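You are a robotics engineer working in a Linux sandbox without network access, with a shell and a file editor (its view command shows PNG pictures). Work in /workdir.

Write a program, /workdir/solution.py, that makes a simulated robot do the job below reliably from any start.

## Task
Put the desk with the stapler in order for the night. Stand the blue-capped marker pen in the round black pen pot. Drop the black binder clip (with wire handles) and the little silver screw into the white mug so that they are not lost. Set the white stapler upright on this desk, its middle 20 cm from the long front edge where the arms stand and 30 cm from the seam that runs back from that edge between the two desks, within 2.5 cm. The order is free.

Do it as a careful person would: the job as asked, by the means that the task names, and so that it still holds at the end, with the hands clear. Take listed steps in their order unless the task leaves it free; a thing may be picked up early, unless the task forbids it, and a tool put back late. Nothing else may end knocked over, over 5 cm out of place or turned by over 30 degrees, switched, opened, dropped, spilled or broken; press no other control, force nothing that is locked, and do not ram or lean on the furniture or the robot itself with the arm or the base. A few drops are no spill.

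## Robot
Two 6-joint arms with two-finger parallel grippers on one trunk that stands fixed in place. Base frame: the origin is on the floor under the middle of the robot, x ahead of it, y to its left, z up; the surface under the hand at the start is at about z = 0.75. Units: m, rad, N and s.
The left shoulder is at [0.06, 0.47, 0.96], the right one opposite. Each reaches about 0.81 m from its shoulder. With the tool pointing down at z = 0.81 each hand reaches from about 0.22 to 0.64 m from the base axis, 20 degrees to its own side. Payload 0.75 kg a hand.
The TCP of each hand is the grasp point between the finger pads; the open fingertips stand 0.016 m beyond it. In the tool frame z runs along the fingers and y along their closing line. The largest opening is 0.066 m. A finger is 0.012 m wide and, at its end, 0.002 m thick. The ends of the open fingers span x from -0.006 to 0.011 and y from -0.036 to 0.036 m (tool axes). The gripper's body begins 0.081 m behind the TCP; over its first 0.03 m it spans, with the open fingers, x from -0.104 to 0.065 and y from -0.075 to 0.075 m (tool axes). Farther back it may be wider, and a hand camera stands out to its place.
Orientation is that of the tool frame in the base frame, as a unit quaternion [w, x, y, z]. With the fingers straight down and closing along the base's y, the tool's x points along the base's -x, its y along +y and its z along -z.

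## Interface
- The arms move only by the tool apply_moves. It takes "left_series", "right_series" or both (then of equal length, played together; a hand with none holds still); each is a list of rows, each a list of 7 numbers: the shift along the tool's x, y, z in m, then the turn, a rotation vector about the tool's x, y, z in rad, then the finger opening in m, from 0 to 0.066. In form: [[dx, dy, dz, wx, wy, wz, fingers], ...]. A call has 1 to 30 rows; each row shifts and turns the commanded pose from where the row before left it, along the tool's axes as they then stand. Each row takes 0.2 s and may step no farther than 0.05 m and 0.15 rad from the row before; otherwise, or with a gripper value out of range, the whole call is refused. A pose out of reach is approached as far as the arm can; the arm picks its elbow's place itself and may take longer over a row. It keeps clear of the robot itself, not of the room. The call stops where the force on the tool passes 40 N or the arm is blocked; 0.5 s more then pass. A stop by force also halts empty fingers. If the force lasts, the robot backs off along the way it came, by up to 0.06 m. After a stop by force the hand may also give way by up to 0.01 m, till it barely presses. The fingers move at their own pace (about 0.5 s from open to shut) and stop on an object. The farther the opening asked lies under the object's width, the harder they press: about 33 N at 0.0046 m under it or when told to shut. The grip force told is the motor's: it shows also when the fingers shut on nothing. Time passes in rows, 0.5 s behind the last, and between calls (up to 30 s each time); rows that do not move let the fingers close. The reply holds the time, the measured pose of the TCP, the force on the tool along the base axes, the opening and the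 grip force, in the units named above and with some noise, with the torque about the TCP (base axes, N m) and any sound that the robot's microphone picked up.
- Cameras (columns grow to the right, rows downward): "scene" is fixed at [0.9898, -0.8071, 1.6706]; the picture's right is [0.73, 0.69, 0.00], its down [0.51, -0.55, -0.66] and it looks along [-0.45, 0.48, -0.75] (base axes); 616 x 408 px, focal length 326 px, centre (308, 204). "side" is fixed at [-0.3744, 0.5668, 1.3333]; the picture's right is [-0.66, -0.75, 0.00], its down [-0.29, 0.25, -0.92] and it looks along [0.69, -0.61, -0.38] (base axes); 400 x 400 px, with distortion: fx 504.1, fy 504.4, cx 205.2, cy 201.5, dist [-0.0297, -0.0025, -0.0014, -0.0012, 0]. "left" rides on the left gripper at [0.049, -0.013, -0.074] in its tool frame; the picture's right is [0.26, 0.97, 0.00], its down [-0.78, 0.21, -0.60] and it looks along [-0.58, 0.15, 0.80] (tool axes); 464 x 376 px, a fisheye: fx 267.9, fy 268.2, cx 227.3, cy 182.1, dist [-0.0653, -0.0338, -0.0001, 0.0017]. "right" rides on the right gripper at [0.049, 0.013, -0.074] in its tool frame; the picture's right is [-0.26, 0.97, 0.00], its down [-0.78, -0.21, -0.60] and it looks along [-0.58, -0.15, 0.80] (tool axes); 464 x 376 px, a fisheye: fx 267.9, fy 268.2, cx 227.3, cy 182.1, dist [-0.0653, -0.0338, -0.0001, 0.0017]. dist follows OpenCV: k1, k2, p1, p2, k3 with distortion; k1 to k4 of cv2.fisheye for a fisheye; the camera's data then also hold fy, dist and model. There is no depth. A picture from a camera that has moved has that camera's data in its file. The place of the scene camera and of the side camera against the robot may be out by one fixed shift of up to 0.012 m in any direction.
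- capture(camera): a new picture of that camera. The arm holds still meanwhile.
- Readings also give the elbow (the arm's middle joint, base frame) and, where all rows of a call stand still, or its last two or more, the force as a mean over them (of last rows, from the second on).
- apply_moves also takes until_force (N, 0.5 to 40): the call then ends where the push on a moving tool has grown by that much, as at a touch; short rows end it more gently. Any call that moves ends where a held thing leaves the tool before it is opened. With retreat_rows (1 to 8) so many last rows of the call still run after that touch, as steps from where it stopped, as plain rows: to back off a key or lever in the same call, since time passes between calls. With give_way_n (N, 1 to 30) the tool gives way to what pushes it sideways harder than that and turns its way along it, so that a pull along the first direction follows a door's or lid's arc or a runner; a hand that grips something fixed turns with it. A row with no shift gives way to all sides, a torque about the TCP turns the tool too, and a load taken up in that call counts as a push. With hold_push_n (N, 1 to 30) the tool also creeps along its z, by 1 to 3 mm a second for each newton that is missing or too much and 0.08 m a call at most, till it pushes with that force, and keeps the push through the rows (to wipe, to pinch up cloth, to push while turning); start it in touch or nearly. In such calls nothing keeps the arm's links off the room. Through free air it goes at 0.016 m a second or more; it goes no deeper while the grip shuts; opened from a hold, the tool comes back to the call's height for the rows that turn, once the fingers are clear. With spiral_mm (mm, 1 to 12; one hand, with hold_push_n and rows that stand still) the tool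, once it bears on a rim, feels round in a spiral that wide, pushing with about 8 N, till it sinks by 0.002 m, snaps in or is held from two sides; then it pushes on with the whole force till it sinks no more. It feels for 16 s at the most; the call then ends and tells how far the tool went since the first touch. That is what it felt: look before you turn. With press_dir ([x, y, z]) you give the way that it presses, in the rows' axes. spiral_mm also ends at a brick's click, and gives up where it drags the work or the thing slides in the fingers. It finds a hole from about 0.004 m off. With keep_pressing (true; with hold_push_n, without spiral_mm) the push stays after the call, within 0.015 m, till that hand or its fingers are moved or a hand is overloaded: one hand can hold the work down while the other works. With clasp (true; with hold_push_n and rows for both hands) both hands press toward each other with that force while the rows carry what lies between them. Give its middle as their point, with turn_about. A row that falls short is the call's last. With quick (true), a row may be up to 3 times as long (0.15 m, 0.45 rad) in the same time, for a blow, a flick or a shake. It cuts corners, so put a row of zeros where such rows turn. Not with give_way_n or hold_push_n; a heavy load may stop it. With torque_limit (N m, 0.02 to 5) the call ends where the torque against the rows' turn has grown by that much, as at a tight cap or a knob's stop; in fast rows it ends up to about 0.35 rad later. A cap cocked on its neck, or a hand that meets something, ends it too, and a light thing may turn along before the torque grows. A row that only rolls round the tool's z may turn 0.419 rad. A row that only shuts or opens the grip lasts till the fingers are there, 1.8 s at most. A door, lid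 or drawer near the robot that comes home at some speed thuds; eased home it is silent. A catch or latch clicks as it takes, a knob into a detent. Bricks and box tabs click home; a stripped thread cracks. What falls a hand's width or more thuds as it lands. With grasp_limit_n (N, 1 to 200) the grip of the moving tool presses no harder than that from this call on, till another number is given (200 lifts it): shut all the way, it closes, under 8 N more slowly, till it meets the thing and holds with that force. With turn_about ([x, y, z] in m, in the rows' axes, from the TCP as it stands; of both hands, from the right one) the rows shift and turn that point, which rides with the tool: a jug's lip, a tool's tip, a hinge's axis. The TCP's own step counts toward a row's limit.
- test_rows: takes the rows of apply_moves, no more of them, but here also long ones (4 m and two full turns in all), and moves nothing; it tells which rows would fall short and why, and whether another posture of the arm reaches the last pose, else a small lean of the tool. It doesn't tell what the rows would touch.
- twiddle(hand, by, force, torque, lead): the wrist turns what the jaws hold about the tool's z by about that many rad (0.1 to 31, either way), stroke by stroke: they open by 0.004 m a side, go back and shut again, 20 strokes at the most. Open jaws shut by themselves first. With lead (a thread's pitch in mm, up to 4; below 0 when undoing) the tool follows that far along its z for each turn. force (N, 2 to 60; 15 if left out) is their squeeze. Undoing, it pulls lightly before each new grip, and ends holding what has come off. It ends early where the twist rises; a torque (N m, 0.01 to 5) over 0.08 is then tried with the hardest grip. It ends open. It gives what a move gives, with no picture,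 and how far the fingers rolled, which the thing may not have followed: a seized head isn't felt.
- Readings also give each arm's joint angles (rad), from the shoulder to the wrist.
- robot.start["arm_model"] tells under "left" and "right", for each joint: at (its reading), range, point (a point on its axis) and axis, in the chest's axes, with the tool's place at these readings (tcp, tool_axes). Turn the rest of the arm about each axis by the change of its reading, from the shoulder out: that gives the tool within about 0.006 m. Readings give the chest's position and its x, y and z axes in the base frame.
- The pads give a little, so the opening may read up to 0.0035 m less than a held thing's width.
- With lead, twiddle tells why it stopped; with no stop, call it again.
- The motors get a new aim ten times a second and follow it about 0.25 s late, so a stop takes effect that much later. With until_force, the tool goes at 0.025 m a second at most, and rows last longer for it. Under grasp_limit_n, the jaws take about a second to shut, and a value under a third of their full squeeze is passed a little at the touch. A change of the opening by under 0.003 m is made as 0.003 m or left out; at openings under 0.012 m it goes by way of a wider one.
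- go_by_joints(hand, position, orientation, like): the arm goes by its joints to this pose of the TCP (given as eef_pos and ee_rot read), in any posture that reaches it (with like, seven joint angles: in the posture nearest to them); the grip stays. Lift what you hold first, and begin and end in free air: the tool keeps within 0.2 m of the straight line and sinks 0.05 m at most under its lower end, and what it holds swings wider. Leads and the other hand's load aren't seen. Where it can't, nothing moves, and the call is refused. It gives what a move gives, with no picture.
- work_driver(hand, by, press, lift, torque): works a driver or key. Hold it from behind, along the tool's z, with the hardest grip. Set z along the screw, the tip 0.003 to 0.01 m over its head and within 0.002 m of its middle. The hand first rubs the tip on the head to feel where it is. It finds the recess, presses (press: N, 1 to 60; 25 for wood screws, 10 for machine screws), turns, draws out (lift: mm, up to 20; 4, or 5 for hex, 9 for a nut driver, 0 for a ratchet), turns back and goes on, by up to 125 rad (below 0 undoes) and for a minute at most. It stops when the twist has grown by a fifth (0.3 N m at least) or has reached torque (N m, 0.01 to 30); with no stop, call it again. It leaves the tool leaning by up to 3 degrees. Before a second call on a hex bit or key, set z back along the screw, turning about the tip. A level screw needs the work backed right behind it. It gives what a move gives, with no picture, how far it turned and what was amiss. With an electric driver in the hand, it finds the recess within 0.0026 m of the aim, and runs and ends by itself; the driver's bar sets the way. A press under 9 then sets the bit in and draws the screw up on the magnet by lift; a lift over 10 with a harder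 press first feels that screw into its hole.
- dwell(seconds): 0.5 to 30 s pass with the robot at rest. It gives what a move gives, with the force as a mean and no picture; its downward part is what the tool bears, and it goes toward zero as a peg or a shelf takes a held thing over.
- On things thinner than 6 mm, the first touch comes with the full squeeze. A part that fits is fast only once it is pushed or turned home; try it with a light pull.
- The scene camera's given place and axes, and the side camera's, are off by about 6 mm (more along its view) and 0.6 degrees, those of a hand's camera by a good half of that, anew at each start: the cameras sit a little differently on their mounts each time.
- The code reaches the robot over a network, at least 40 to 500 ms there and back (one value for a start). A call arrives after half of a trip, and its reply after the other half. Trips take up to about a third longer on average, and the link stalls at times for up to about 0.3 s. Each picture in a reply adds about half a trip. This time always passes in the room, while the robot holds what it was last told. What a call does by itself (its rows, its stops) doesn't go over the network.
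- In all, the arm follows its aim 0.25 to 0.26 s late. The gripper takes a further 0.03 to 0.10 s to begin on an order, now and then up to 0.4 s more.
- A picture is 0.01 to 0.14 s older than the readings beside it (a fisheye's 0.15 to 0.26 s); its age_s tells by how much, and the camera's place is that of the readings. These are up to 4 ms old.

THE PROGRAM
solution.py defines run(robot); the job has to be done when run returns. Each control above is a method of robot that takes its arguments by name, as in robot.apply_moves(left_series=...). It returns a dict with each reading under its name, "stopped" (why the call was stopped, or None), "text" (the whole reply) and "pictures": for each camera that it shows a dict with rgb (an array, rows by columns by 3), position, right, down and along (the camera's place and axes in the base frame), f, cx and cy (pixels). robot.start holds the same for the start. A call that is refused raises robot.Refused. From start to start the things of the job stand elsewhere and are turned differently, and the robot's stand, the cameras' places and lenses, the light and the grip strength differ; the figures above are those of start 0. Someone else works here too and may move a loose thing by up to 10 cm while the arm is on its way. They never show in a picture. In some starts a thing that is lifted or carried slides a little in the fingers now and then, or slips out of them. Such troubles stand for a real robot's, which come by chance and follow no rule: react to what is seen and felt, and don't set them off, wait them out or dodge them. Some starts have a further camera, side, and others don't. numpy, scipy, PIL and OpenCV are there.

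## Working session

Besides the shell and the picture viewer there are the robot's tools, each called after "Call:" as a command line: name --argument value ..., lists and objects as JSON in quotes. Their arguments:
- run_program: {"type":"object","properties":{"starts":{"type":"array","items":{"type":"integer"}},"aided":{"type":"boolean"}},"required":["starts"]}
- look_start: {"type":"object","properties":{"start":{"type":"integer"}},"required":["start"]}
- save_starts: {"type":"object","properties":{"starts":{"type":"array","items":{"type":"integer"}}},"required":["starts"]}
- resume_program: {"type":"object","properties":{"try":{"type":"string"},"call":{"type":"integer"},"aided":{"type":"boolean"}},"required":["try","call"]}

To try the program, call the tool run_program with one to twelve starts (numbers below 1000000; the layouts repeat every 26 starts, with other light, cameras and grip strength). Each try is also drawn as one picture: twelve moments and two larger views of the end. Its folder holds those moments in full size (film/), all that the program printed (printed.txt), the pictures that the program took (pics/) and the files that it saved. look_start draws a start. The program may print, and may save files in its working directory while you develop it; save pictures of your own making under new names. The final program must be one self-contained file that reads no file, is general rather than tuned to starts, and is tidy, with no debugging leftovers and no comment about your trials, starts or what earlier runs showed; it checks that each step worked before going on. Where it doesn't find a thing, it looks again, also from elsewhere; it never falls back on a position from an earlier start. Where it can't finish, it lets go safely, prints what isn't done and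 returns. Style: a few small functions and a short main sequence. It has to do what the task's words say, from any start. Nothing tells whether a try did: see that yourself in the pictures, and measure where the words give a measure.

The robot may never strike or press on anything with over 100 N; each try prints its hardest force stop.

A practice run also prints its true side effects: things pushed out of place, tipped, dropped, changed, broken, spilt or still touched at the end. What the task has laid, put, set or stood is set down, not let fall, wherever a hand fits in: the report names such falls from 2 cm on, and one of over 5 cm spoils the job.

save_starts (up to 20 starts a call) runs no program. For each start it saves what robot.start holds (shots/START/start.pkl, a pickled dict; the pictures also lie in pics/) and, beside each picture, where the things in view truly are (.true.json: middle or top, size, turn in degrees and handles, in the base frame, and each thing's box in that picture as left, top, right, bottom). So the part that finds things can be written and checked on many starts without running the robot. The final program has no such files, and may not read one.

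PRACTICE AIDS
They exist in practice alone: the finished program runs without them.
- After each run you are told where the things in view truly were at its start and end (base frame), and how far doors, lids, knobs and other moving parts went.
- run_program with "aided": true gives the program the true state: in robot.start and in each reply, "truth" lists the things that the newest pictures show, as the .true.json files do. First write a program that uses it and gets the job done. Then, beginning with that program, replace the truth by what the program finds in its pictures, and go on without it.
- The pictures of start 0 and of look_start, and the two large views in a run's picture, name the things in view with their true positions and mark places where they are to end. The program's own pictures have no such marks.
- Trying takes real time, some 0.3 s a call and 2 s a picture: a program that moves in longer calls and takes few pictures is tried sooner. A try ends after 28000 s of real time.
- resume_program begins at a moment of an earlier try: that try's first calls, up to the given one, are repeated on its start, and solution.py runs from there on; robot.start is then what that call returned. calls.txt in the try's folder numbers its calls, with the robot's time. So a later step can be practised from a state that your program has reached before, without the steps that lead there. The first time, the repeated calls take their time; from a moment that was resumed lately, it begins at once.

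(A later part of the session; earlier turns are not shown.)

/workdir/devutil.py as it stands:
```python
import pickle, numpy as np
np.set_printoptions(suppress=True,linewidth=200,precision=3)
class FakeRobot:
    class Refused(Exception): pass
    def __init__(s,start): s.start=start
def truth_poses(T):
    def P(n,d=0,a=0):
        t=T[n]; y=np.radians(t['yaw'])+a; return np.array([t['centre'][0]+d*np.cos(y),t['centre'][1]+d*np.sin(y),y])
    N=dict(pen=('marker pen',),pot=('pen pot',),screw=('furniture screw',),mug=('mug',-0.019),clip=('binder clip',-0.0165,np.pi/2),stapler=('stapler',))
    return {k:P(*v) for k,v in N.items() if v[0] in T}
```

```bash
cd /workdir && sed -n 740,1100p sol.py
```

```text
    The stops: at that place, just above it, and clear above it."""
    home = GRIPS[name].home if spot is None else None
    place = desk.at[home] if home else np.r_[desk.goal(), 0] if spot is None else spot
    yaws = np.arange(24) * np.pi / 12 if spot is None else spot[2:]
    if home == "pot":
        end = np.sign(hold.point[0])
        pitches = -end * np.radians([90, 82, 98, 75, 105])
        anchor, heights = (-end * 0.025, 0, 0.009), (0.05, 0.165, 0.165)
    elif home == "mug":
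        pitches = np.radians(np.arange(-45, 46, 15))
        anchor, heights = (0.008 * (name == "clip"), 0, 0), (0.098 if name == "clip" else 0.085, 0.145, 0.145)
    else:
        pitches, anchor, heights = [0], (0, 0, 0), (0, 0.025, 0.09)
    yaws, pitches = grid(yaws, pitches).T
    turned = turn("ZY", yaws, pitches)
    rots = turned @ hold.rot
    stops = (np.r_[place[:2], DESK] + turned @ (hold.point - anchor) - rots @ PAD)[:, None] + np.outer(heights, UP)
    costs = {"pot": 5 * abs(np.cos(pitches)) + 2 * (1 + rots[:, 2, 2] - rots[:, 2, 0].clip(None, 0)),
             "mug": 3 * (1 + rots[:, 2, 2]) + 0.3 * abs(pitches), None: 0 * yaws}[home]
    blocks, load = desk.blocks(name, "mug" if home == "mug" else None), NO_LOAD if home else load_of(name, hold)
    return cheapest(hold.arm, costs, stops, rots, place, blocks, GRIPS[name].widths[1] + 0.012, load)


def plan_transfer(desk, name, pose, spot=None):
    """The best hold and grasp of a thing at this pose from which the same hand can deliver it."""
    plans, grip = [Plan(np.inf, None, None, spot)], GRIPS[name]
    arms = desk.arms[:1] if spot is None and not grip.home else desk.arms
    points = grip.points[:2] if spot is None else grip.points[-1:]
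    for arm, point, flip, tilt in itertools.product(arms, points, (0, np.pi), np.radians(np.arange(-56, 57, 8))):
        hold = Hold(arm, np.array(point), turn("ZY", flip, tilt) @ DOWN)
        grasp = plan_grasp(desk, name, pose, hold)
        release = grasp and plan_release(desk, name, hold, spot)
        if release:
            failures = sum(old.arm is arm and (old.point == point).all() and np.allclose(old.rot, hold.rot, atol=0.2)
                           for old, place in desk.tried if np.linalg.norm((place - pose)[:2]) < 0.02)
            plans.append(Plan(grasp.cost + release.cost + 0.5 * failures, hold, grasp, spot))
    return min(plans, key=lambda plan: plan.cost)


def plan_route(desk, name):
    """The plan to deliver a thing, or, where that is easier, to bring it to a free spot first."""
    pose, others = desk.at[name], desk.blocks(name)
    direct = plan_transfer(desk, name, pose)
    if direct.cost > AWKWARD:
        spots = grid(np.arange(0.34, 0.55, 0.1), np.arange(-0.16, 0.25, 0.08), np.arange(4) * np.pi / 2)
        room = distance(placed(np.zeros((1, 3)), spots)[:, 0], others).clip(None, 0.15)
        for spot in spots[np.argsort(0.1 * abs(spots[:, 1]) - room)[:24]]:
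            first = plan_transfer(desk, name, pose, spot)
            if first.cost + 2 < direct.cost and plan_transfer(desk, name, spot).cost < min(direct.cost - 2, 8):
                return first
    if not direct.grasp:
        desk.misses.append((name, pose))
        raise Retry(f"no way to take the {name}")
    return direct


def follow(move, pose):
    """A move's stops and orientation for a thing that has turned out to be at this pose."""
    spin = turn("Z", pose[2] - move.planned[2])
    return np.r_[pose[:2], 0] + (move.stops - np.r_[move.planned[:2], 0]) @ spin.T, spin @ move.rot


# ---------------------------------------------------------------- handling

def check_held(arm, name):
    low, high = GRIPS[name].widths
    if not low < arm.width() < high:
        raise Retry(f"the {name} is not in the fingers (opening {arm.width():.3f} m)")


def aim_at(desk, arm, name):
    """Refine a thing's pose from a close picture. Of the stapler, white on white, only the long edges show."""
    view, known = arm.look(), desk.at[name]
    if name == "stapler":
        poses = known + np.outer(np.arange(-0.015, 0.015, 0.001), [-np.sin(known[2]), np.cos(known[2]), 0])
        scores = gaussian_filter1d(likeness(view, name, poses)[0], 1)
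        desk.at[name], there = poses[scores.argmax()], scores.max() > 0.12
    else:
        there = desk.locate(name, [view], 0.027)
    if not there:
        raise Retry(f"the {name} is not where it was")


def approach(desk, name):
    """Bring an open hand to where it sees the thing as the plan has it."""
    for _ in range(3):
        _, hold, grasp, spot = plan_route(desk, name)
        desk.use(hold.arm)
        desk.tried.append((hold, grasp.planned))
        hold.arm.swing(hold.arm.solve(grasp.stops[2], grasp.rot)[0], desk.blocks())
        hold.arm.grip(GRIPS[name].opening)
        aim_at(desk, hold.arm, name)
        off = desk.at[name] - grasp.planned
        if np.linalg.norm(off[:2]) < 0.02 and abs(wrap(off[2])) < 0.25:
            return hold, grasp, spot
    raise Retry(f"the {name} is never where it was seen")


def touch_desk(arm, position, rot):
    """Lower the open fingers onto the desk, which shows the hand's true height."""
    arm.feel(np.r_[position[:2], DESK - tip_height(rot, arm.fingers) - 0.016], rot)
    position, rot = arm.pose()
    height = position[2] + tip_height(rot, arm.fingers) - DESK
    if height > 0.009:
        raise Retry("the fingers came down on something")
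    arm.shift[2] -= height


def pick(desk, name):
    """Grasp a thing and lift it a little; how it is held, where it lay, and the spot for a second grasp."""
    hold, grasp, spot = approach(desk, name)
    arm = hold.arm
    stops, rot = follow(grasp, desk.at[name])
    arm.glide(stops[2], rot)
    if arm.feel(stops[1], rot, 0.006):
        raise Retry(f"something is in the way above the {name}")
    if name != "stapler":
        aim_at(desk, arm, name)
        stops, rot = follow(grasp, desk.at[name])
        arm.glide(stops[1], rot)
    touch_desk(arm, stops[0], rot)
    arm.glide(stops[0], rot)
    arm.grip(0)
    origin = desk.at[name]
    if arm.width() < 0.003:
        desk.misses.append((name, origin))
    check_held(arm, name)
    arm.load = load_of(name, hold)
    del desk.at[name]
    arm.glide(stops[1], rot)
    check_held(arm, name)
    return hold, origin, spot


def lower(arm, name, release, beyond):
    """Lower the held thing to a release's first stop, or beyond it till it stands; False if it met something early."""
    arm.glide(release.stops[1], release.rot)
    check_held(arm, name)
    arm.feel(release.stops[0] - beyond * UP, release.rot, 0.004)
    return arm.pose()[0][2] < release.stops[0][2] + 0.024


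def let_go(arm, name, release):
    arm.load = NO_LOAD
    arm.grip(arm.width() + (0.012 if name in ("screw", "clip") else 0.02))
    arm.glide(release.stops[2], release.rot, 0.01)
    arm.grip(OPEN)


def set_down(desk, name, hold, spot):
    """Set the held thing on a spot of the desk, or on its goal."""
    release = plan_release(desk, name, hold, spot)
    if not release:
        raise Retry(f"no room to set the {name} down")
    desk.use(hold.arm)
    hold.arm.carry(release.stops[1], release.rot, desk.blocks())
    lower(hold.arm, name, release, 0.02)
    let_go(hold.arm, name, release)
    along = release.rot @ hold.rot[0]
    desk.at[name] = np.r_[release.planned[:2], np.arctan2(along[1], along[0])]


def watch(desk, arm, home, like):
    """A picture of a container from above. One that is no longer where it was is sought first."""
    for _ in range(3):
        desk.use(arm)
        arm.swing(next(desk.lookouts(arm, home, 0.28, 0, like)), desk.blocks())
        view, known = arm.look(), desk.at[home]
        if not desk.locate(home, [view], 0.027):
            desk.inspect(arm, home)
        elif np.linalg.norm((desk.at[home] - known)[:2]) < 0.02:
            return view
    raise Retry(f"the {home} is never where it was seen")


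def inside(view, pose, height, radius):
    """A small map of what shows on a disc in a container, against the shade of the desk."""
    points = np.insert(grid(*[np.linspace(-radius, radius, 81)] * 2), 2, height, 1)
    shades = view.read("grey", placed(points, pose * [1, 1, 0])) - np.nanpercentile(view.layers["grey"], 70)
    return np.where(np.hypot(*points.T[:2]) < radius, shades, np.nan).reshape(81, 81)


def look_into(desk, home):
    """A map of what the mug's floor or the pot's mouth shows."""
    if home not in desk.at:
        desk.search(home)
    view = watch(desk, desk.arms[int(desk.at[home][1] < 0.05)], home, PARK)
    return inside(view, desk.at[home], *{"mug": (0.01, 0.04), "pot": (0.09, 0.036)}[home])


def floor_shows(desk, arm, home):
    """Whether the container's dark floor is still seen beyond the fingers."""
    shades = inside(arm.look(), desk.at[home], 0.01, 0.03)
    return np.sum(shades < -0.9) >= 0.25 * np.isfinite(shades).sum()


def something_new(before, after):
    """How many cells of a container's map are far lighter or darker than before, with the maps best aligned."""
    high = maximum_filter(np.nan_to_num(before, nan=np.inf), 5) + 0.19
    low = minimum_filter(np.nan_to_num(before, nan=-np.inf), 5) - 0.19
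    after = after - np.nanmedian(after - before)
    shifted = np.array([np.roll(after, shift, (0, 1)) for shift in grid(*[range(-8, 9, 2)] * 2)])
    return ((shifted > high) | (shifted < low)).sum((1, 2)).min()


def gauge_pen(view, hold):
    """How the pen really sits in the fingers, in which it may slide and tip, from the edges of its blue parts."""
    end, (places, signs) = np.sign(hold.point[0]), np.transpose(BLUE_EDGES)
    arcs = np.where(places * end > 0.065, -0.0085, 0.0085)[:, None, None] * turn("X", np.linspace(-0.5, 0.5, 5))[..., 2]
    arcs += np.outer(places, [1, 0, 0])[:, None] + 0.009 * UP
    changes = grid(np.arange(-15, 16), [0], np.arange(-6, 10), np.arange(-20, 31)) * [0.001, 0, 0.001, 0.02]
    points, rots = hold.point + changes[:, :3], turn("Y", end * changes[:, 3]) @ hold.rot
    pixels = view.tool_pixels((arcs - points[:, None, None]) @ rots[:, None] + PAD)
    step = 3 * end * view.arm.camera_axes[:2, 0]
    edges = (sample(view.blue, pixels + step) - sample(view.blue, pixels - step)).mean(-1) * signs
    best = np.argmax(np.nansum(edges / (abs(edges) + 0.1), 1) - changes ** 2 @ [1000, 0, 3000, 1])
    tip = min(changes[best, 3], np.arcsin(abs(hold.rot[0, 0])) - END_ON)
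    return Hold(hold.arm, points[best], turn("Y", end * tip) @ hold.rot)


def put_in(desk, name, hold):
    """Put the held thing into its container."""
    arm, home = hold.arm, GRIPS[name].home
    release = plan_release(desk, name, hold)
    for checked in (False, True):
        view = watch(desk, arm, home, arm.solve(release.stops[1], release.rot)[0] if release else arm.joints())
        check_held(arm, name)
        release = plan_release(desk, name, gauge_pen(view, hold) if name == "pen" else hold)
        if not release:
            break
        arm.swing(arm.solve(release.stops[1], release.rot)[0], desk.blocks(name))
        if lower(arm, name, release, 0.02 if home == "pot" else 0) and (checked or floor_shows(desk, arm, home)):
            return let_go(arm, name, release)
        arm.glide(release.stops[2], release.rot)
    raise Retry(f"the {name} would not go into the {home}")


def back_off(desk, name, hold, origin):
    """After a trouble: put back what is still held, and lift the open hands clear."""
    for arm in desk.arms:
        with suppress(Retry):
            if hold and len(arm.load):
                check_held(arm, name)
                set_down(desk, name, hold, origin)
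        with suppress(Retry):
            position, rot = arm.pose()
            if len(arm.load) and arm.width() > 0.003:
                arm.feel(np.r_[position[:2], DESK], rot, 0.006)
        with suppress(Retry):
            arm.load = NO_LOAD
            position, rot = arm.pose()
            if position[2] < 0.9:
                arm.grip(arm.width() + 0.012)
                arm.reach(position + 0.07 * UP, rot)
            arm.grip(OPEN)
    desk.at.pop(name, None)


def put_away(desk, name):
    """Bring one thing to its place, with several attempts; True once it is seen there."""
    home, before = GRIPS[name].home, None
    for _ in range(6):
        hold = origin = None
        try:
            if home:
                contents = look_into(desk, home)
                if before is not None and something_new(before, contents) > (25 if name == "screw" else 150):
                    return True
                before = None
            if name not in desk.at:
                desk.search(name)
            if not home:
                desk.inspect(desk.arms[0], name)
                if np.linalg.norm(desk.at[name][:2] - desk.goal()) < 0.01:
                    return True
            hold, origin, spot = pick(desk, name)
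            if spot is not None or not home:
                set_down(desk, name, hold, spot)
            else:
                before = contents
                put_in(desk, name, hold)
        except Retry as trouble:
            print(trouble)
            back_off(desk, name, hold, origin)
            if isinstance(trouble, Lost):
                break
    return False


def agenda(desk, done):
    """What is left to do, awkward things last. The stapler stands free, so it is checked after any other thing."""
    def awkward(name):
        seen = name in desk.at and GRIPS[name].home in (*desk.at, None)
        return not seen or plan_transfer(desk, name, desk.at[name]).cost > AWKWARD
    names = sorted((name for name in done if not done[name]), key=awkward)
    return [*names, "stapler"] if names and names[-1] != "stapler" else names


def run(robot):
    desk, done = Desk(robot), dict.fromkeys(GRIPS, False)
    for aside in ASIDES:
        with suppress(Retry):
            desk.explore(aside)
            for _ in range(2):
                for name in agenda(desk, done):
                    done[name] = put_away(desk, name)
            break
    for arm in desk.arms:
        with suppress(Retry):
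            desk.park(arm)
    for name in done:
        if not done[name]:
            print(f"Not done: the {name} was not seen in its place.")
```

Call:
run_program --starts '[66,67,39,106]' --aided true

```text
start 66: the program ran to its end; ended at 845 s after 551 calls; force stops 9, the hardest at 40 N; side effects: none; picture: runs/024_start66/film.png
truly, at the start (base frame, m): marker pen middle [0.288, -0.04, 0.759], turned 149.0 degrees; pen pot middle [0.637, -0.041, 0.799], turned 166.0 degrees; furniture screw middle [0.337, 0.093, 0.756], turned -28.0 degrees; mug middle [0.547, 0.254, 0.797], turned -7.0 degrees; binder clip middle [0.59, 0.154, 0.758], turned -125.0 degrees; stapler middle [0.666, 0.103, 0.763], turned -81.0 degrees; front right desk top [0.49, -0.2, 0.75], turned -90.0 degrees; stapler arm middle [0.666, 0.102, 0.792], turned to 0.0 degrees (shut 0.0, open 7.0); staple magazine middle [0.665, 0.105, 0.771], turned to -0.0 degrees (shut 0.0, open 6.0)
truly, at the end (base frame, m): marker pen middle [0.649, -0.039, 0.821], turned -3.0 degrees; pen pot middle [0.637, -0.041, 0.799], turned 166.0 degrees; furniture screw middle [0.529, 0.255, 0.762], turned -161.0 degrees; mug middle [0.547, 0.254, 0.797], turned -7.0 degrees; binder clip middle [0.528, 0.256, 0.768], turned -7.0 degrees; stapler middle [0.409, 0.098, 0.763], turned -75.0 degrees; front right desk top [0.49, -0.2, 0.75], turned -90.0 degrees
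truly, parts that move: stapler arm turns from 0 (shut) to 7 (open) degrees: 0 at the start, 0 to 0 on the way, 0 at the end; staple magazine turns from 0 (shut) to 6 (open) degrees: -0 at the start, -0 to -0 on the way, -0 at the end; ball head thumb screw turns from 0 (shut) to 180 (open) degrees: 0 at the start, 0 to 0 on the way, 0 at the end; ball head camera plate turns from 0 (shut) to 120 (open) degrees: -0 at the start, -0 to -0 on the way, -0 at the end; clamp jaw slides from 0 (shut) to 32 (open) mm: -0 at the start, -0 to -0 on the way, -0 at the end; phone stand cradle turns from 0 (shut) to 50 (open) degrees: 0 at the start, 0 to 0 on the way, 0 at the end
the pen is not where it was
the screw is not in the fingers (opening 0.000 m)
the left arm was stopped: stopped (left hand): the force on the tool passed its limit at 40 N (the readings are from after the stop); the commanded pose is now the measured one

start 67: the program ran to its end; ended at 672 s after 445 calls; force stops 0; side effects: none; picture: runs/024_start67/film.png
truly, at the start (base frame, m): marker pen middle [0.397, 0.076, 0.759], turned 100.0 degrees; pen pot middle [0.542, -0.146, 0.799], turned -150.0 degrees; furniture screw middle [0.383, 0.254, 0.756], turned -111.0 degrees; mug middle [0.362, 0.387, 0.797], turned -137.0 degrees; binder clip middle [0.524, 0.201, 0.758], turned -78.0 degrees; stapler middle [0.621, 0.129, 0.763], turned -81.0 degrees; front right desk top [0.44, -0.1, 0.75], turned -90.0 degrees; stapler arm middle [0.621, 0.128, 0.792], turned to 0.0 degrees (shut 0.0, open 7.0)
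truly, at the end (base frame, m): marker pen middle [0.54, -0.142, 0.822], turned 20.0 degrees; pen pot middle [0.542, -0.146, 0.799], turned -150.0 degrees; mug middle [0.363, 0.387, 0.797], turned -137.0 degrees; binder clip middle [0.367, 0.394, 0.782], turned -5.0 degrees; stapler middle [0.359, 0.2, 0.763], turned -151.0 degrees; front right desk top [0.44, -0.1, 0.75], turned -90.0 degrees
truly, parts that move: stapler arm turns from 0 (shut) to 7 (open) degrees: 0 at the start, 0 to 0 on the way, 0 at the end; staple magazine turns from 0 (shut) to 6 (open) degrees: -0 at the start, -0 to -0 on the way, -0 at the end; ball head thumb screw turns from 0 (shut) to 180 (open) degrees: 0 at the start, 0 to 0 on the way, 0 at the end; phone stand cradle turns from 0 (shut) to 50 (open) degrees: 0 at the start, 0 to 0 on the way, 0 at the end; ball head camera plate turns from 0 (shut) to 120 (open) degrees: -0 at the start, -0 to -0 on the way, -0 at the end; clamp jaw slides from 0 (shut) to 32 (open) mm: -0 at the start, -0 to -0 on the way, -0 at the end
the right arm was stopped: stopped in row 4 (right hand): the held thing left the tool; the commanded pose is now the measured one
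the pen is not where it was

start 39: the program ran to its end; ended at 1273 s after 800 calls; force stops 0; side effects: desk screw on the floor; picture: runs/024_start39/film.png
truly, at the start (base frame, m): marker pen middle [0.274, -0.118, 0.759], turned -137.0 degrees; pen pot middle [0.443, -0.15, 0.799], turned 102.0 degrees; furniture screw middle [0.386, 0.254, 0.756], turned 153.0 degrees; mug middle [0.638, 0.274, 0.797], turned -33.0 degrees; binder clip middle [0.487, -0.058, 0.758], turned 92.0 degrees; stapler middle [0.675, 0.124, 0.763], turned -81.0 degrees; front right desk top [0.49, -0.2, 0.75], turned -90.0 degrees; stapler arm middle [0.675, 0.123, 0.792], turned to 0.0 degrees (shut 0.0, open 7.0); staple magazine middle [0.674, 0.126, 0.771], turned to -0.0 degrees (shut 0.0, open 6.0)
truly, at the end (base frame, m): marker pen middle [0.444, -0.15, 0.822], turned -7.0 degrees; pen pot middle [0.443, -0.15, 0.799], turned 102.0 degrees; furniture screw middle [-0.737, 1.296, 0.006], turned -57.0 degrees; mug middle [0.638, 0.274, 0.797], turned -33.0 degrees; binder clip middle [0.626, 0.285, 0.765], turned -74.0 degrees; stapler middle [0.4, 0.105, 0.763], turned -135.0 degrees; front right desk top [0.49, -0.2, 0.75], turned -90.0 degrees; stapler arm middle [0.399, 0.104, 0.792], turned to 0.0 degrees (shut 0.0, open 7.0); staple magazine middle [0.402, 0.106, 0.771], turned to -0.0 degrees (shut 0.0, open 6.0)
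truly, parts that move: stapler arm turns from 0 (shut) to 7 (open) degrees: 0 at the start, -0.1 to 0.4 on the way, 0 at the end; staple magazine turns from 0 (shut) to 6 (open) degrees: -0 at the start, -0 to 4.9 on the way, -0 at the end; ball head thumb screw turns from 0 (shut) to 180 (open) degrees: 0 at the start, 0 to 0 on the way, 0 at the end; ball head camera plate turns from 0 (shut) to 120 (open) degrees: -0 at the start, -0 to -0 on the way, -0 at the end; clamp jaw slides from 0 (shut) to 32 (open) mm: -0 at the start, -0 to -0 on the way, -0 at the end; phone stand cradle turns from 0 (shut) to 50 (open) degrees: 0 at the start, 0 to 0 on the way, 0 at the end
the left arm was stopped: stopped (left hand): the held thing left the tool; the commanded pose is now the measured one
the screw is not where it was
the screw is not in the fingers (opening 0.000 m)
the screw is not where it was
the screw is not where it was
the screw is not where it was
the screw is not where it was
the screw is not where it was
the screw is not in the fingers (opening 0.000 m)
mp
    there = self.arrived(self.robot.go_by_joints(**goal), aim)
                         ~~~~~~~~~~~~~~~~~~~~~~~^^^^^^^^
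  File "/workdir/dev.py", line 12, in call
    if s.n>=BUDGET: raise RuntimeError('call budget')
                    ^^^^^^^^^^^^^^^^^^^^^^^^^^^^^^^^^
RuntimeError: call budget

start 106: the program ran to its end; ended at 520 s after 316 calls; force stops 0; side effects: none; picture: runs/024_start106/film.png
truly, at the start (base frame, m): marker pen middle [0.288, -0.008, 0.759], turned 173.0 degrees; pen pot middle [0.471, -0.045, 0.799], turned -115.0 degrees; furniture screw middle [0.34, 0.217, 0.756], turned 18.0 degrees; mug middle [0.475, 0.374, 0.797], turned 43.0 degrees; binder clip middle [0.604, 0.079, 0.758], turned -160.0 degrees; stapler middle [0.667, 0.193, 0.763], turned -81.0 degrees; front right desk top [0.49, -0.15, 0.75], turned -90.0 degrees
truly, at the end (base frame, m): marker pen middle [0.471, -0.04, 0.822], turned 6.0 degrees; pen pot middle [0.471, -0.045, 0.799], turned -115.0 degrees; furniture screw middle [0.469, 0.342, 0.761], turned 173.0 degrees; mug middle [0.475, 0.374, 0.797], turned 43.0 degrees; binder clip middle [0.466, 0.361, 0.765], turned -118.0 degrees; stapler middle [0.403, 0.145, 0.763], turned -135.0 degrees; front right desk top [0.49, -0.15, 0.75], turned -90.0 degrees
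truly, parts that move: stapler arm turns from 0 (shut) to 7 (open) degrees: 0 at the start, 0 to 0 on the way, 0 at the end; staple magazine turns from 0 (shut) to 6 (open) degrees: -0 at the start, -0 to -0 on the way, -0 at the end; ball head thumb screw turns from 0 (shut) to 180 (open) degrees: 0 at the start, 0 to 0 on the way, 0 at the end; ball head camera plate turns from 0 (shut) to 120 (open) degrees: -0 at the start, -0 to -0 on the way, -0 at the end; phone stand cradle turns from 0 (shut) to 50 (open) degrees: 0 at the start, 0 to 0 on the way, 0 at the end; clamp jaw slides from 0 (shut) to 32 (open) mm: -0 at the start, -0 to -0 on the way, -0 at the end
```

```bash
cd /workdir && cat dev.py && cat tr.sh && grep -n "" runs/024_start39/trace.txt | head -150 | cut -c1-220
```

```text
"""Development wrapper: logs what sol.py does (never feeds the truth back)."""
import pickle, time, traceback, copy, numpy as np, sol
from devutil import truth_poses
CALLS=[]; LOG=[]; VIEWS=[]; TRUTH={}; F=None; STATE={}; BUDGET=800
def out(*a): print(*a,file=F,flush=True)
def r3(v,k=1e3): return '('+','.join('%.0f'%(x*k) for x in np.ravel(v))+')'
class Spy:
    def __init__(s,robot): s.r=robot; s.start=robot.start; s.Refused=robot.Refused; s.n=0; s.clock=0
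    def __getattr__(s,name):
        f=getattr(s.r,name)
        def call(**k):
            if s.n>=BUDGET: raise RuntimeError('call budget')
            r=f(**k); s.n+=1
            for t in r.get('truth',[]) or []: TRUTH[t['name']]=t
            STATE['truth']=r.get('truth')
            if name!='capture':
                CALLS.append((s.n,name,k,{a:b for a,b in r.items() if a not in ('pictures','truth')}))
                h=k.get('hand') or ('left' if 'left_series' in k else 'right'); s.clock=r['clock']
                extra=[l for l in r['text'].split('\n') if not l.startswith(('left_','right_','clock','chest'))]
                rows=np.array(k.get(h+'_series',[[0]*7]))
                out('    #%d t%.0f %s %s n%d d%s'%(s.n,r['clock'],name[:5],h[0],len(rows),r3(rows[:,:3].sum(0))),'p',r3(r[h+'_eef_pos']),'F',r3(r[h+'_force'],1),'w %.1f'%(r[h+'_grip_width']*1e3),r['stopped'] or '',' '.join(extra)[:200] if extra and (name=='apply_moves' and len(' '.join(extra))>90 or 'sound' in r['text'].lower()) else '')
            return r
        return call
def wrap(cls,name,show):
    f=getattr(cls,name)
    def g(*a,**k):
        try: r=f(*a,**k)
        except sol.Retry as e: out('RETRY in',name,e); raise
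        show(r,*a,**k); return r
    setattr(cls,name,g)
def on_look(v,arm):
    v.id=len(VIEWS); v.truth=STATE['truth']; v.shift=arm.shift.copy(); VIEWS.append(v); out('  look',v.id,arm.name)
def on_find(r,views,name,spots,yaws):
    name=name.split()[-1]; T=truth_poses(TRUTH).get(name); r=sorted(r,key=lambda a:-a[1]); p,s=r[0]
    LOG.append(dict(name=name,views=[v.id for v in views],spots=(spots[0,0],spots[-1,-1]),yaws=np.array(yaws),pose=p.copy(),score=s,truth=T))
    other=max([b for a,b in r if np.linalg.norm((a-p)[:2])>0.03],default=0)
    out('  find',name,views[0].id,len(views),'->',r3(p[:2]),'%.0f deg'%np.degrees(p[2]),'score %.2f'%s,'next %.2f'%other if len(views)>1 else '','' if T is None else 'err %s %.0f'%(r3(p[:2]-T[:2]),0 if name in sol.ROUND else np.degrees(sol.wrap(p[2]-T[2]))))
def on_plan(r,desk,name,*a,**k):
    _,h,g,spot=r; out('PLAN',name,h.arm.name,'cost %.2f'%g.cost,'point',r3(h.point),'tilt %.0f'%np.degrees(np.arcsin(h.rot[2,0])),'roll %.0f'%np.degrees(np.arcsin(g.rot[2,1])),r3(g.stops[0]),spot)
def on_reach(r,a,p,rot): out('    # miss',r3(r,1e4))
def run(robot):
    global F
    F=open('trace.txt','w'); LOG.clear(); CALLS.clear(); VIEWS.clear(); TRUTH.clear(); t0=time.time()
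    for t in robot.start.get('truth',[]) or []: TRUTH[t['name']]=t
    if not STATE.get('wrapped'):
        STATE['wrapped']=True
        wrap(sol.Arm,'look',on_look); wrap(sol,'find',on_find); wrap(sol,'plan_route',on_plan); wrap(sol.Arm,'reach',on_reach)
        wrap(sol,'find_seam',lambda r,*a:out('seam',r3(r)))
        wrap(sol,'find_handle',lambda r,*a:out('handle %.0f'%np.degrees(r),TRUTH.get('mug',{}).get('yaw')))
        wrap(sol,'fit_slack',lambda r,v:out('slack',r3(r,573),'mount',r3(v[0].arm.mount,1e4)))
        wrap(sol.Arm,'feel',lambda r,a,p,*k,**kk:out('  feel',r,'off',r3(a.pose()[0]-p),'herr',r3(a.shift[2])))
        wrap(sol.Arm,'glide',lambda r,a,p,*k,**kk:out('  glide off',r3(a.pose()[0]-p)))
        wrap(sol.Arm,'swing',lambda r,a,*k,**kk:out('  swung to',r3(a.pose()[0])))
        wrap(sol,'floor_shows',lambda r,*k:out('  floor',r)); wrap(sol,'something_new',lambda r,*k:out('  new',r))
        wrap(sol,'gauge_pen',lambda r,v,h:out('  gauge',r3(r.point-h.point),'tip %.0f'%np.degrees(np.arcsin(abs(h.rot[0,0]))-np.arcsin(abs(r.rot[0,0])))))
        wrap(sol,'back_off',lambda r,*k:out('BACKED OFF'))
        wrap(sol,'pick',lambda r,d,n,*k:out('PICKED',n,'w %.1f'%(r[0].arm.width()*1e3)))
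        for f in ('put_in','set_down','put_away'): wrap(sol,f,lambda r,d,n,*k,f=f:out(f.upper(),n,r))
    spy=Spy(robot)
    try: sol.run(spy)
    except Exception: out(traceback.format_exc()); print(traceback.format_exc()[-300:])
    out('end calls',spy.n,'clock',spy.clock,'real %.0f'%(time.time()-t0))
    V=[dict(picture=v.picture,hand=v.arm.name,joints=v.joints,opening=v.opening,load=v.load,truth=v.truth,shift=v.shift,slack=v.arm.slack,mount=v.arm.mount) for v in VIEWS]
    pickle.dump(CALLS,open('calls.pkl','wb'))
    pickle.dump((robot.start,V,LOG),open('views.pkl','wb'))
#!/bin/bash
for r in "$@"; do echo "== $r"; grep -v '^    #' runs/$r/trace.txt | grep -v '  look\|glide\|swung' | cut -c1-140; done
1:    #1 t2 go_by r n1 d(0,0,0) p (276,-469,1133) F (10,1,7) w 66.0  
2:  swung to (276,-469,1133)
3:    #2 t4 go_by l n1 d(0,0,0) p (280,360,1039) F (13,-9,3) w 66.0  
4:  swung to (281,359,1039)
5:  look 0 left
6:    #4 t6 go_by l n1 d(0,0,0) p (390,200,1040) F (-20,14,-10) w 66.0  
7:  swung to (390,200,1040)
8:  look 1 left
9:    #6 t8 go_by l n1 d(0,0,0) p (480,380,1040) F (-11,2,-3) w 66.0  
10:  swung to (481,380,1039)
11:  look 2 left
12:    #8 t9 go_by l n1 d(0,0,0) p (480,301,1039) F (24,-14,8) w 66.0  
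13:  swung to (480,301,1038)
14:  look 3 left
15:    #10 t12 go_by l n1 d(0,0,0) p (400,400,1041) F (14,-8,6) w 66.0  
16:  swung to (401,400,1041)
17:  look 4 left
18:    #12 t14 go_by l n1 d(0,0,0) p (390,120,1039) F (-14,21,-10) w 66.0  
19:  swung to (390,120,1039)
20:  look 5 left
21:slack (-24,4,-15) mount (508,-138,-690)
22:    #14 t16 go_by l n1 d(0,0,0) p (388,333,1117) F (14,-8,10) w 66.0  
23:    #15 t17 go_by l n1 d(0,0,0) p (277,461,1134) F (11,-1,8) w 66.0  
24:  swung to (275,463,1134)
25:    #16 t19 go_by r n1 d(0,0,0) p (280,-361,1041) F (2,0,4) w 66.0  
26:  swung to (281,-361,1041)
27:  look 6 right
28:    #18 t21 go_by r n1 d(0,0,0) p (390,-200,1041) F (-17,-13,-8) w 66.0  
29:  swung to (390,-200,1040)
30:  look 7 right
31:    #20 t23 go_by r n1 d(0,0,0) p (480,-380,1040) F (-22,-6,-9) w 66.0  
32:  swung to (481,-380,1040)
33:  look 8 right
34:    #22 t25 go_by r n1 d(0,0,0) p (480,-300,1039) F (23,12,6) w 66.0  
35:  swung to (480,-300,1038)
36:  look 9 right
37:    #24 t27 go_by r n1 d(0,0,0) p (400,-400,1041) F (13,7,5) w 66.0  
38:  swung to (400,-400,1041)
39:  look 10 right
40:    #26 t29 go_by r n1 d(0,0,0) p (390,-121,1040) F (-13,-18,-8) w 66.0  
41:  swung to (390,-120,1039)
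42:  look 11 right
43:slack (40,21,11) mount (491,82,-669)
44:seam (403)
45:seam (808)
46:  find pot 0 12 -> (440,-146) 0 deg score 0.64 next 0.07 err (-3,4) 0
47:  find mug 0 12 -> (621,286) 0 deg score 0.77 next 0.44 err (-1,1) 0
48:handle -28 -33.0
49:  find stapler 0 12 -> (673,125) 279 deg score 0.85 next 0.45 err (-2,1) 0
50:  find pen 0 12 -> (273,-116) 223 deg score 0.82 next 0.57 err (-1,2) 0
51:  find clip 0 12 -> (499,-55) 182 deg score 0.75 next 0.38 err (-5,2) 0
52:  find screw 0 12 -> (387,253) 0 deg score 0.77 next 0.56 err (1,-1) 0
53:    #28 t61 go_by r n1 d(0,0,0) p (395,-342,1119) F (14,7,8) w 66.0  
54:    #29 t62 go_by r n1 d(0,0,0) p (282,-483,1134) F (10,1,9) w 66.0  
55:  swung to (287,-476,1132)
56:    #30 t64 go_by l n1 d(0,0,0) p (541,419,1079) F (-18,-1,-8) w 66.0  
57:    #31 t66 go_by l n1 d(0,0,0) p (738,404,906) F (-30,-0,0) w 66.0  
58:  swung to (734,401,901)
59:  look 12 left
60:    #33 t67 go_by l n1 d(0,0,0) p (734,404,934) F (-1,0,-8) w 66.0  
61:    #34 t69 go_by l n1 d(0,0,0) p (631,359,919) F (26,-4,-2) w 66.0  
62:    #35 t71 go_by l n1 d(0,0,0) p (512,353,908) F (20,-6,-3) w 66.0  
63:    #36 t72 go_by l n1 d(0,0,0) p (393,382,908) F (16,-6,-3) w 66.0  
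64:  swung to (394,383,909)
65:  look 13 left
66:seam (403)
67:seam (809)
68:    #38 t75 go_by l n1 d(0,0,0) p (277,461,1133) F (0,-0,-10) w 66.0  
69:  swung to (275,463,1133)
70:    #39 t78 go_by r n1 d(0,0,0) p (466,-169,952) F (-17,-13,-4) w 66.0  
71:  swung to (464,-169,954)
72:  look 14 right
73:  find pot 14 1 -> (439,-145) 0 deg score 0.83  err (-4,5) 0
74:PLAN pen right cost 0.82 point (-46,0,9) tilt -16 roll 0 (304,-86,769) None
75:    #41 t80 go_by r n1 d(0,0,0) p (436,-137,939) F (-7,-6,0) w 66.0  
76:    #42 t82 go_by r n1 d(0,0,0) p (403,-108,926) F (-3,-3,2) w 66.0  
77:    #43 t83 go_by r n1 d(0,0,0) p (366,-83,914) F (3,2,6) w 66.0  
78:    #44 t85 go_by r n1 d(0,0,0) p (329,-61,901) F (0,-0,4) w 66.0  
79:    #45 t86 go_by r n1 d(0,0,0) p (325,-64,853) F (2,3,5) w 66.0  
80:  swung to (322,-69,854)
81:    #46 t88 apply r n3 d(0,0,0) p (325,-64,851) F (0,1,4) w 45.0  
82:  look 15 right
83:  find pen 15 1 -> (271,-115) 223 deg score 0.79  err (-3,3) -0
84:    #48 t89 apply r n2 d(2,-2,-21) p (326,-62,855) F (-4,-7,-5) w 45.0  
85:    # miss (-7,-4,-7)
86:  glide off (1,0,1)
87:    #49 t90 apply r n2 d(-2,2,5) p (325,-63,849) F (13,21,-4) w 45.0  
88:    # miss (2,-5,8)
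89:    #50 t91 apply r n2 d(-1,-0,6) p (324,-66,842) F (14,21,-4) w 45.0  
90:    # miss (-6,8,23)
91:    #51 t92 apply r n2 d(-2,-4,6) p (321,-67,837) F (14,19,-4) w 45.0  
92:    # miss (4,1,26)
93:    #52 t93 apply r n2 d(-1,1,6) p (320,-69,832) F (13,20,-4) w 45.0  
94:    # miss (-4,6,28)
95:    #53 t94 apply r n2 d(-1,-2,6) p (317,-69,829) F (12,18,-3) w 45.0  
96:    # miss (7,-2,8)
97:    #54 t96 apply r n2 d(-0,3,6) p (317,-71,823) F (12,18,-3) w 45.0  
98:    # miss (-3,-0,12)
99:    #55 t97 apply r n2 d(-1,-2,6) p (315,-73,818) F (12,17,-4) w 45.0  
100:    # miss (4,-2,13)
101:    #56 t98 apply r n2 d(-1,1,7) p (314,-74,814) F (9,15,-3) w 45.0  
102:    # miss (-8,2,4)
103:    #57 t99 apply r n2 d(-3,-2,24) p (312,-76,807) F (2,3,5) w 45.0  
104:    # miss (-4,4,14)
105:    #58 t100 apply r n2 d(-1,-2,6) p (310,-77,801) F (1,3,6) w 45.0  
106:    # miss (-3,8,23)
107:    #59 t101 apply r n2 d(0,-1,-7) p (307,-77,797) F (7,12,-1) w 45.0  
108:    # miss (17,-4,12)
109:    #60 t102 apply r n2 d(-1,5,18) p (307,-81,792) F (1,4,4) w 45.0  
110:    # miss (-3,8,6)
111:  feel False off (0,-1,-1) herr (-0)
112:  look 16 right
113:  find pen 16 1 -> (272,-115) 223 deg score 0.66  err (-2,3) -0
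114:    #62 t104 apply r n2 d(4,-0,-5) p (309,-80,792) F (-10,-16,2) w 45.0  
115:    # miss (-8,-4,5)
116:  glide off (1,0,-0)
117:    #63 t105 apply r n2 d(-2,-1,8) p (309,-79,788) F (2,3,5) w 45.0  
118:    # miss (3,-1,20)
119:    #64 t106 apply r n2 d(1,-0,3) p (309,-79,785) F (1,2,5) w 45.0  
120:    # miss (-6,0,16)
121:    #65 t107 apply r n2 d(0,-2,3) p (309,-80,782) F (2,3,5) w 45.0  
122:    # miss (-7,6,10)
123:    #66 t108 apply r n2 d(5,-3,-2) p (308,-78,780) F (-8,-15,4) w 45.0  
124:    # miss (-5,-10,15)
125:    #67 t109 apply r n2 d(-4,4,8) p (308,-79,776) F (0,3,4) w 45.0  
126:    # miss (1,-6,22)
127:    #68 t110 apply r n2 d(1,2,3) p (309,-80,773) F (2,4,5) w 45.0  
128:    # miss (-2,4,16)
129:    #69 t112 apply r n2 d(4,-3,-2) p (308,-79,770) F (-10,-16,3) w 45.0  
130:    # miss (-4,-13,10)
131:    #70 t113 apply r n2 d(-3,2,8) p (308,-81,767) F (-1,-2,4) w 45.0  
132:    # miss (-3,13,26)
133:    #71 t114 apply r n2 d(4,-6,-2) p (308,-79,764) F (-9,-16,5) w 45.0  
134:    # miss (-4,-5,12)
135:    #72 t115 apply r n2 d(-2,3,2) p (308,-78,764) F (7,14,8) w 45.0  
136:    # miss (-5,-18,-16)
137:    #73 t116 apply r n2 d(-1,2,9) p (308,-78,764) F (5,11,16) w 44.6  
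138:    # miss (-8,-20,-37)
139:    #74 t117 apply r n2 d(1,-1,-4) p (308,-78,764) F (-5,-4,12) w 44.6  
140:    # miss (-2,-3,-9)
141:  feel True off (1,2,14) herr (-0)
142:    #75 t118 apply r n2 d(-0,0,-21) p (308,-79,764) F (9,18,-8) w 44.9  
143:    # miss (-3,-2,12)
144:  glide off (0,0,-1)
145:    #76 t120 apply r n3 d(0,0,0) p (308,-82,764) F (11,17,-0) w 15.7  
146:    #77 t121 apply r n4 d(-1,-4,-30) p (309,-79,788) F (1,0,-9) w 15.7  
147:    # miss (-8,-14,20)
148:  glide off (1,1,-2)
149:PICKED pen w 15.7
150:    #78 t123 go_by r n1 d(0,0,0) p (310,-78,894) F (0,-2,-9) w 15.7  
```

```bash
cd /workdir && n=$(grep -n "PLAN screw" runs/024_start39/trace.txt | head -1 | cut -d: -f1); sed -n "$n,+130p" runs/024_start39/trace.txt | grep -v "# miss" | cut -c1-260 | head -75
```

```text
PLAN screw left cost 0.06 point (0,0,6) tilt 0 roll 0 (385,257,767) None
    #132 t188 go_by l n1 d(0,0,0) p (385,257,900) F (16,-9,-2) w 66.0  
    #133 t189 go_by l n1 d(0,0,0) p (385,257,859) F (4,-1,7) w 66.0  
  swung to (385,257,858)
    #134 t191 apply l n3 d(0,0,0) p (385,258,857) F (2,-1,6) w 32.0  
  look 21 left
  find screw 21 1 -> (390,248) 0 deg score 0.62  err (4,-6) 0
    #136 t192 apply l n2 d(11,0,-4) p (386,252,858) F (-13,10,-0) w 32.0  
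  glide off (0,-1,-0)
    #137 t193 apply l n2 d(-5,0,10) p (387,252,851) F (4,-2,6) w 32.0  
    #138 t194 apply l n2 d(0,1,6) p (386,252,845) F (4,-2,6) w 32.0  
    #139 t196 apply l n2 d(-2,-4,6) p (387,253,839) F (2,-2,5) w 32.0  
    #140 t197 apply l n2 d(1,3,6) p (386,252,834) F (3,-1,6) w 32.0  
    #141 t198 apply l n2 d(5,-7,2) p (387,252,828) F (-13,8,3) w 32.0  
    #142 t199 apply l n2 d(-5,6,10) p (387,252,822) F (5,-2,6) w 32.0  
    #143 t200 apply l n2 d(-1,-1,6) p (386,252,816) F (4,-3,6) w 32.0  
    #144 t201 apply l n2 d(-1,-3,6) p (387,254,810) F (3,-3,7) w 32.0  
    #145 t203 apply l n2 d(1,2,6) p (387,254,804) F (4,-1,7) w 32.0  
    #146 t204 apply l n2 d(0,1,6) p (385,252,798) F (-2,1,5) w 32.0  
    #147 t205 apply l n2 d(5,-7,2) p (388,253,793) F (-11,6,4) w 32.0  
  feel False off (1,-0,0) herr (-0)
  look 22 left
  find screw 22 1 -> (390,248) 0 deg score 0.47  err (4,-6) 0
    #149 t206 apply l n2 d(-5,6,3) p (387,253,792) F (-1,2,2) w 32.0  
  glide off (1,0,-1)
    #150 t207 apply l n2 d(1,-2,4) p (386,253,789) F (-3,2,5) w 32.0  
    #151 t209 apply l n2 d(-2,-1,4) p (388,254,786) F (1,-0,6) w 32.0  
    #152 t210 apply l n2 d(1,4,3) p (387,253,783) F (5,-3,5) w 32.0  
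    #153 t211 apply l n2 d(3,-4,1) p (386,253,779) F (-11,6,5) w 32.0  
    #154 t212 apply l n2 d(-5,0,5) p (388,254,777) F (3,-2,5) w 32.0  
    #155 t213 apply l n2 d(1,3,3) p (388,253,774) F (5,-2,6) w 32.0  
    #156 t214 apply l n2 d(-2,-2,3) p (387,253,771) F (3,-2,6) w 32.0  
    #157 t215 apply l n2 d(-0,-0,3) p (387,254,768) F (2,-3,6) w 32.0  
    #158 t216 apply l n2 d(-0,-0,3) p (387,254,766) F (4,-3,8) w 32.2  
    #159 t217 apply l n2 d(-0,-0,3) p (387,254,766) F (1,-2,14) w 32.4  
    #160 t218 apply l n2 d(2,-0,-4) p (387,254,766) F (-6,4,9) w 32.3  
  feel True off (1,-0,16) herr (-0)
    #161 t220 apply l n2 d(11,-4,-18) p (388,253,768) F (1,-1,-7) w 32.0  
  glide off (1,-1,0)
    #162 t221 apply l n3 d(0,0,0) p (388,252,768) F (0,-2,-2) w 10.1  
    #163 t223 apply l n4 d(-3,1,-24) p (386,255,791) F (-3,2,-10) w 10.1  
  glide off (-1,2,-3)
PICKED screw w 10.1
    #164 t224 go_by l n1 d(0,0,0) p (385,254,900) F (-1,0,-9) w 10.1  
    #165 t226 go_by l n1 d(0,0,0) p (575,289,938) F (27,-8,2) w 0.0 stopped (left hand): the held thing left the tool; the commanded pose is now the measured one 
RETRY in swing the left arm was stopped: stopped (left hand): the held thing left the tool; the commanded pose is now the measured one
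RETRY in put_in the left arm was stopped: stopped (left hand): the held thing left the tool; the commanded pose is now the measured one
    #166 t228 apply l n3 d(0,0,0) p (574,289,938) F (19,-6,-0) w 66.0  left joints allow a turn about the tool's z of: [5.585, -0.349] heard: thud, thud, thud, thud
    #167 t229 apply r n3 d(0,0,0) p (283,-484,1133) F (-2,1,-5) w 65.8  
BACKED OFF
    #168 t230 go_by l n1 d(0,0,0) p (589,298,953) F (-26,6,-7) w 66.0  
  swung to (589,299,951)
  look 23 left
  find mug 23 1 -> (623,286) 0 deg score 0.88  err (1,2) 0
  new 0
    #170 t232 go_by l n1 d(0,0,0) p (489,299,993) F (21,-6,2) w 66.0  
    #171 t234 go_by l n1 d(0,0,0) p (383,320,1022) F (16,-6,3) w 66.0  
    #172 t235 go_by l n1 d(0,0,0) p (279,359,1038) F (13,-7,4) w 66.0  
  swung to (281,360,1038)
  look 24 left
    #174 t237 go_by l n1 d(0,0,0) p (388,200,1041) F (-19,13,-9) w 66.0  
  swung to (390,200,1039)
  look 25 left
    #176 t240 go_by l n1 d(0,0,0) p (481,378,1038) F (-21,4,-8) w 66.0  
  swung to (480,379,1040)
  look 26 left
    #178 t241 go_by l n1 d(0,0,0) p (480,299,1037) F (23,-13,9) w 66.0  
  swung to (480,300,1039)
  look 27 left
    #180 t243 go_by l n1 d(0,0,0) p (400,398,1039) F (13,-7,6) w 66.0  
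  swung to (400,399,1040)
  look 28 left
    #182 t245 go_by l n1 d(0,0,0) p (386,122,1038) F (-13,20,-10) w 66.0  
  swung to (391,121,1039)
  look 29 left
```

```bash
cd /workdir && for f in runs/*/trace.txt; do grep -H -B6 "held thing left" $f | grep -v "# miss\|RETRY" | grep "#\|PICKED" | tail -8 | cut -c1-170; done | grep -B3 "held thing"
```

```text
runs/010_start0/trace.txt-    #69 t112 apply r n3 d(0,0,0) p (307,-30,767) F (5,14,-2) w 15.6  
runs/010_start0/trace.txt-    #70 t113 apply r n4 d(-9,-3,-23) p (307,-31,791) F (8,21,-8) w 15.6  
runs/010_start0/trace.txt-PICKED pen w 15.6
runs/010_start0/trace.txt:    #71 t115 go_by r n1 d(0,0,0) p (310,-24,931) F (2,5,7) w 0.0 stopped (right hand): the held thing left the tool; the commanded pose is now t
runs/010_start0/trace.txt-    #184 t304 apply r n2 d(8,7,7) p (342,-32,800) F (16,20,-6) w 16.6  
runs/010_start0/trace.txt-PICKED pen w 16.6
runs/010_start0/trace.txt-    #185 t306 go_by r n1 d(0,0,0) p (344,-33,933) F (-2,-2,-10) w 16.6  
runs/010_start0/trace.txt:    #186 t308 go_by r n1 d(0,0,0) p (389,-230,952) F (-6,-6,-1) w 0.0 stopped (right hand): the held thing left the tool; the commanded pose is 
runs/013_start0/trace.txt-    #120 t200 apply r n2 d(-6,4,-22) p (315,14,766) F (3,10,-5) w 44.9  
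runs/013_start0/trace.txt-    #121 t201 apply r n3 d(0,0,0) p (315,14,766) F (7,19,-0) w 15.6  
runs/013_start0/trace.txt:    #122 t204 apply r n4 d(-10,5,-34) p (315,16,791) F (1,2,-0) w 0.0 stopped in row 4 (right hand): the held thing left the tool; the commanded
runs/013_start0/trace.txt-    #500 t724 go_by l n1 d(0,0,0) p (264,196,1000) F (0,0,-9) w 30.7  
runs/013_start0/trace.txt:    #502 t726 go_by l n1 d(0,0,0) p (343,355,996) F (-9,0,-5) w 0.0 stopped (left hand): the held thing left the tool; the commanded pose is now
runs/013_start2/trace.txt-    #67 t98 apply r n2 d(4,-5,-16) p (330,-13,766) F (-8,-10,-1) w 45.0  
runs/013_start2/trace.txt-    #68 t100 apply r n3 d(0,0,0) p (330,-14,766) F (-8,-12,-0) w 15.5  
runs/013_start2/trace.txt:    #69 t102 apply r n4 d(-2,-5,-39) p (331,-13,792) F (2,4,0) w 0.0 stopped in row 4 (right hand): the held thing left the tool; the commanded 
runs/017_start56/trace.txt-    #76 t110 apply l n3 d(0,0,0) p (314,91,771) F (2,-1,4) w 18.7  
runs/017_start56/trace.txt-    #77 t111 apply l n4 d(-14,0,-37) p (312,94,793) F (12,-15,-8) w 18.7  
runs/017_start56/trace.txt-PICKED pen w 18.7
runs/017_start56/trace.txt:    #78 t112 go_by l n1 d(0,0,0) p (319,86,882) F (2,-3,2) w 0.0 stopped (left hand): the held thing left the tool; the commanded pose is now t
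runs/022_start14/trace.txt-PICKED screw w 9.9
runs/022_start14/trace.txt-    #227 t296 go_by l n1 d(0,0,0) p (336,86,898) F (-2,0,-8) w 9.9  
runs/022_start14/trace.txt-    #228 t298 go_by l n1 d(0,0,0) p (528,285,948) F (-23,9,-6) w 9.9  
runs/022_start14/trace.txt:    #230 t299 go_by l n1 d(0,0,0) p (532,279,915) F (-1,0,-8) w 0.0 stopped (left hand): the held thing left the tool; the commanded pose is no
runs/022_start15/trace.txt-    #134 t212 apply r n2 d(-17,-5,-27) p (404,30,772) F (18,19,-8) w 44.8  
runs/022_start15/trace.txt-    #135 t214 apply r n3 d(0,0,0) p (403,30,772) F (14,15,-2) w 15.6  
runs/022_start15/trace.txt:    #136 t216 apply r n4 d(-13,-7,-28) p (406,31,798) F (4,4,1) w 0.0 stopped in row 4 (right hand): the held thing left the tool; the commande
runs/023_start40/trace.txt-    #212 t342 apply l n4 d(-5,-0,-31) p (335,88,790) F (-3,3,-9) w 9.2  left joints allow a turn about the tool's z of: [4.189, -1.745] stops s
runs/023_start40/trace.txt-PICKED screw w 9.2
runs/023_start40/trace.txt-    #213 t343 go_by l n1 d(0,0,0) p (338,89,899) F (-1,2,-10) w 9.2  
runs/023_start40/trace.txt:    #214 t344 go_by l n1 d(0,0,0) p (398,123,912) F (16,-18,-1) w 0.0 stopped (left hand): the held thing left the tool; the commanded pose is 
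runs/023_start40/trace.txt-    #346 t534 apply l n3 d(0,0,0) p (580,153,778) F (10,-7,1) w 31.4  left joints allow a turn about the tool's z of: [2.967, -2.967] stops so 
runs/023_start40/trace.txt-    #347 t536 apply l n4 d(-5,6,-35) p (576,153,800) F (22,-15,-8) w 31.4  left joints allow a turn about the tool's z of: [2.967, -2.967] stop
runs/023_start40/trace.txt-PICKED clip w 31.4
runs/023_start40/trace.txt:    #348 t537 go_by l n1 d(0,0,0) p (562,164,925) F (-11,8,-1) w 0.0 stopped (left hand): the held thing left the tool; the commanded pose is n
--
runs/024_start39/trace.txt-    #163 t223 apply l n4 d(-3,1,-24) p (386,255,791) F (-3,2,-10) w 10.1  
runs/024_start39/trace.txt-PICKED screw w 10.1
runs/024_start39/trace.txt-    #164 t224 go_by l n1 d(0,0,0) p (385,254,900) F (-1,0,-9) w 10.1  
runs/024_start39/trace.txt:    #165 t226 go_by l n1 d(0,0,0) p (575,289,938) F (27,-8,2) w 0.0 stopped (left hand): the held thing left the tool; the commanded pose is no
runs/024_start67/trace.txt-    #75 t128 apply r n2 d(-20,-3,-27) p (402,30,770) F (9,10,-8) w 45.0  
runs/024_start67/trace.txt-    #76 t130 apply r n3 d(0,0,0) p (401,31,771) F (18,21,-3) w 15.5  
runs/024_start67/trace.txt:    #77 t132 apply r n4 d(-13,-7,-28) p (405,31,797) F (2,2,-1) w 0.0 stopped in row 4 (right hand): the held thing left the tool; the commande
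```

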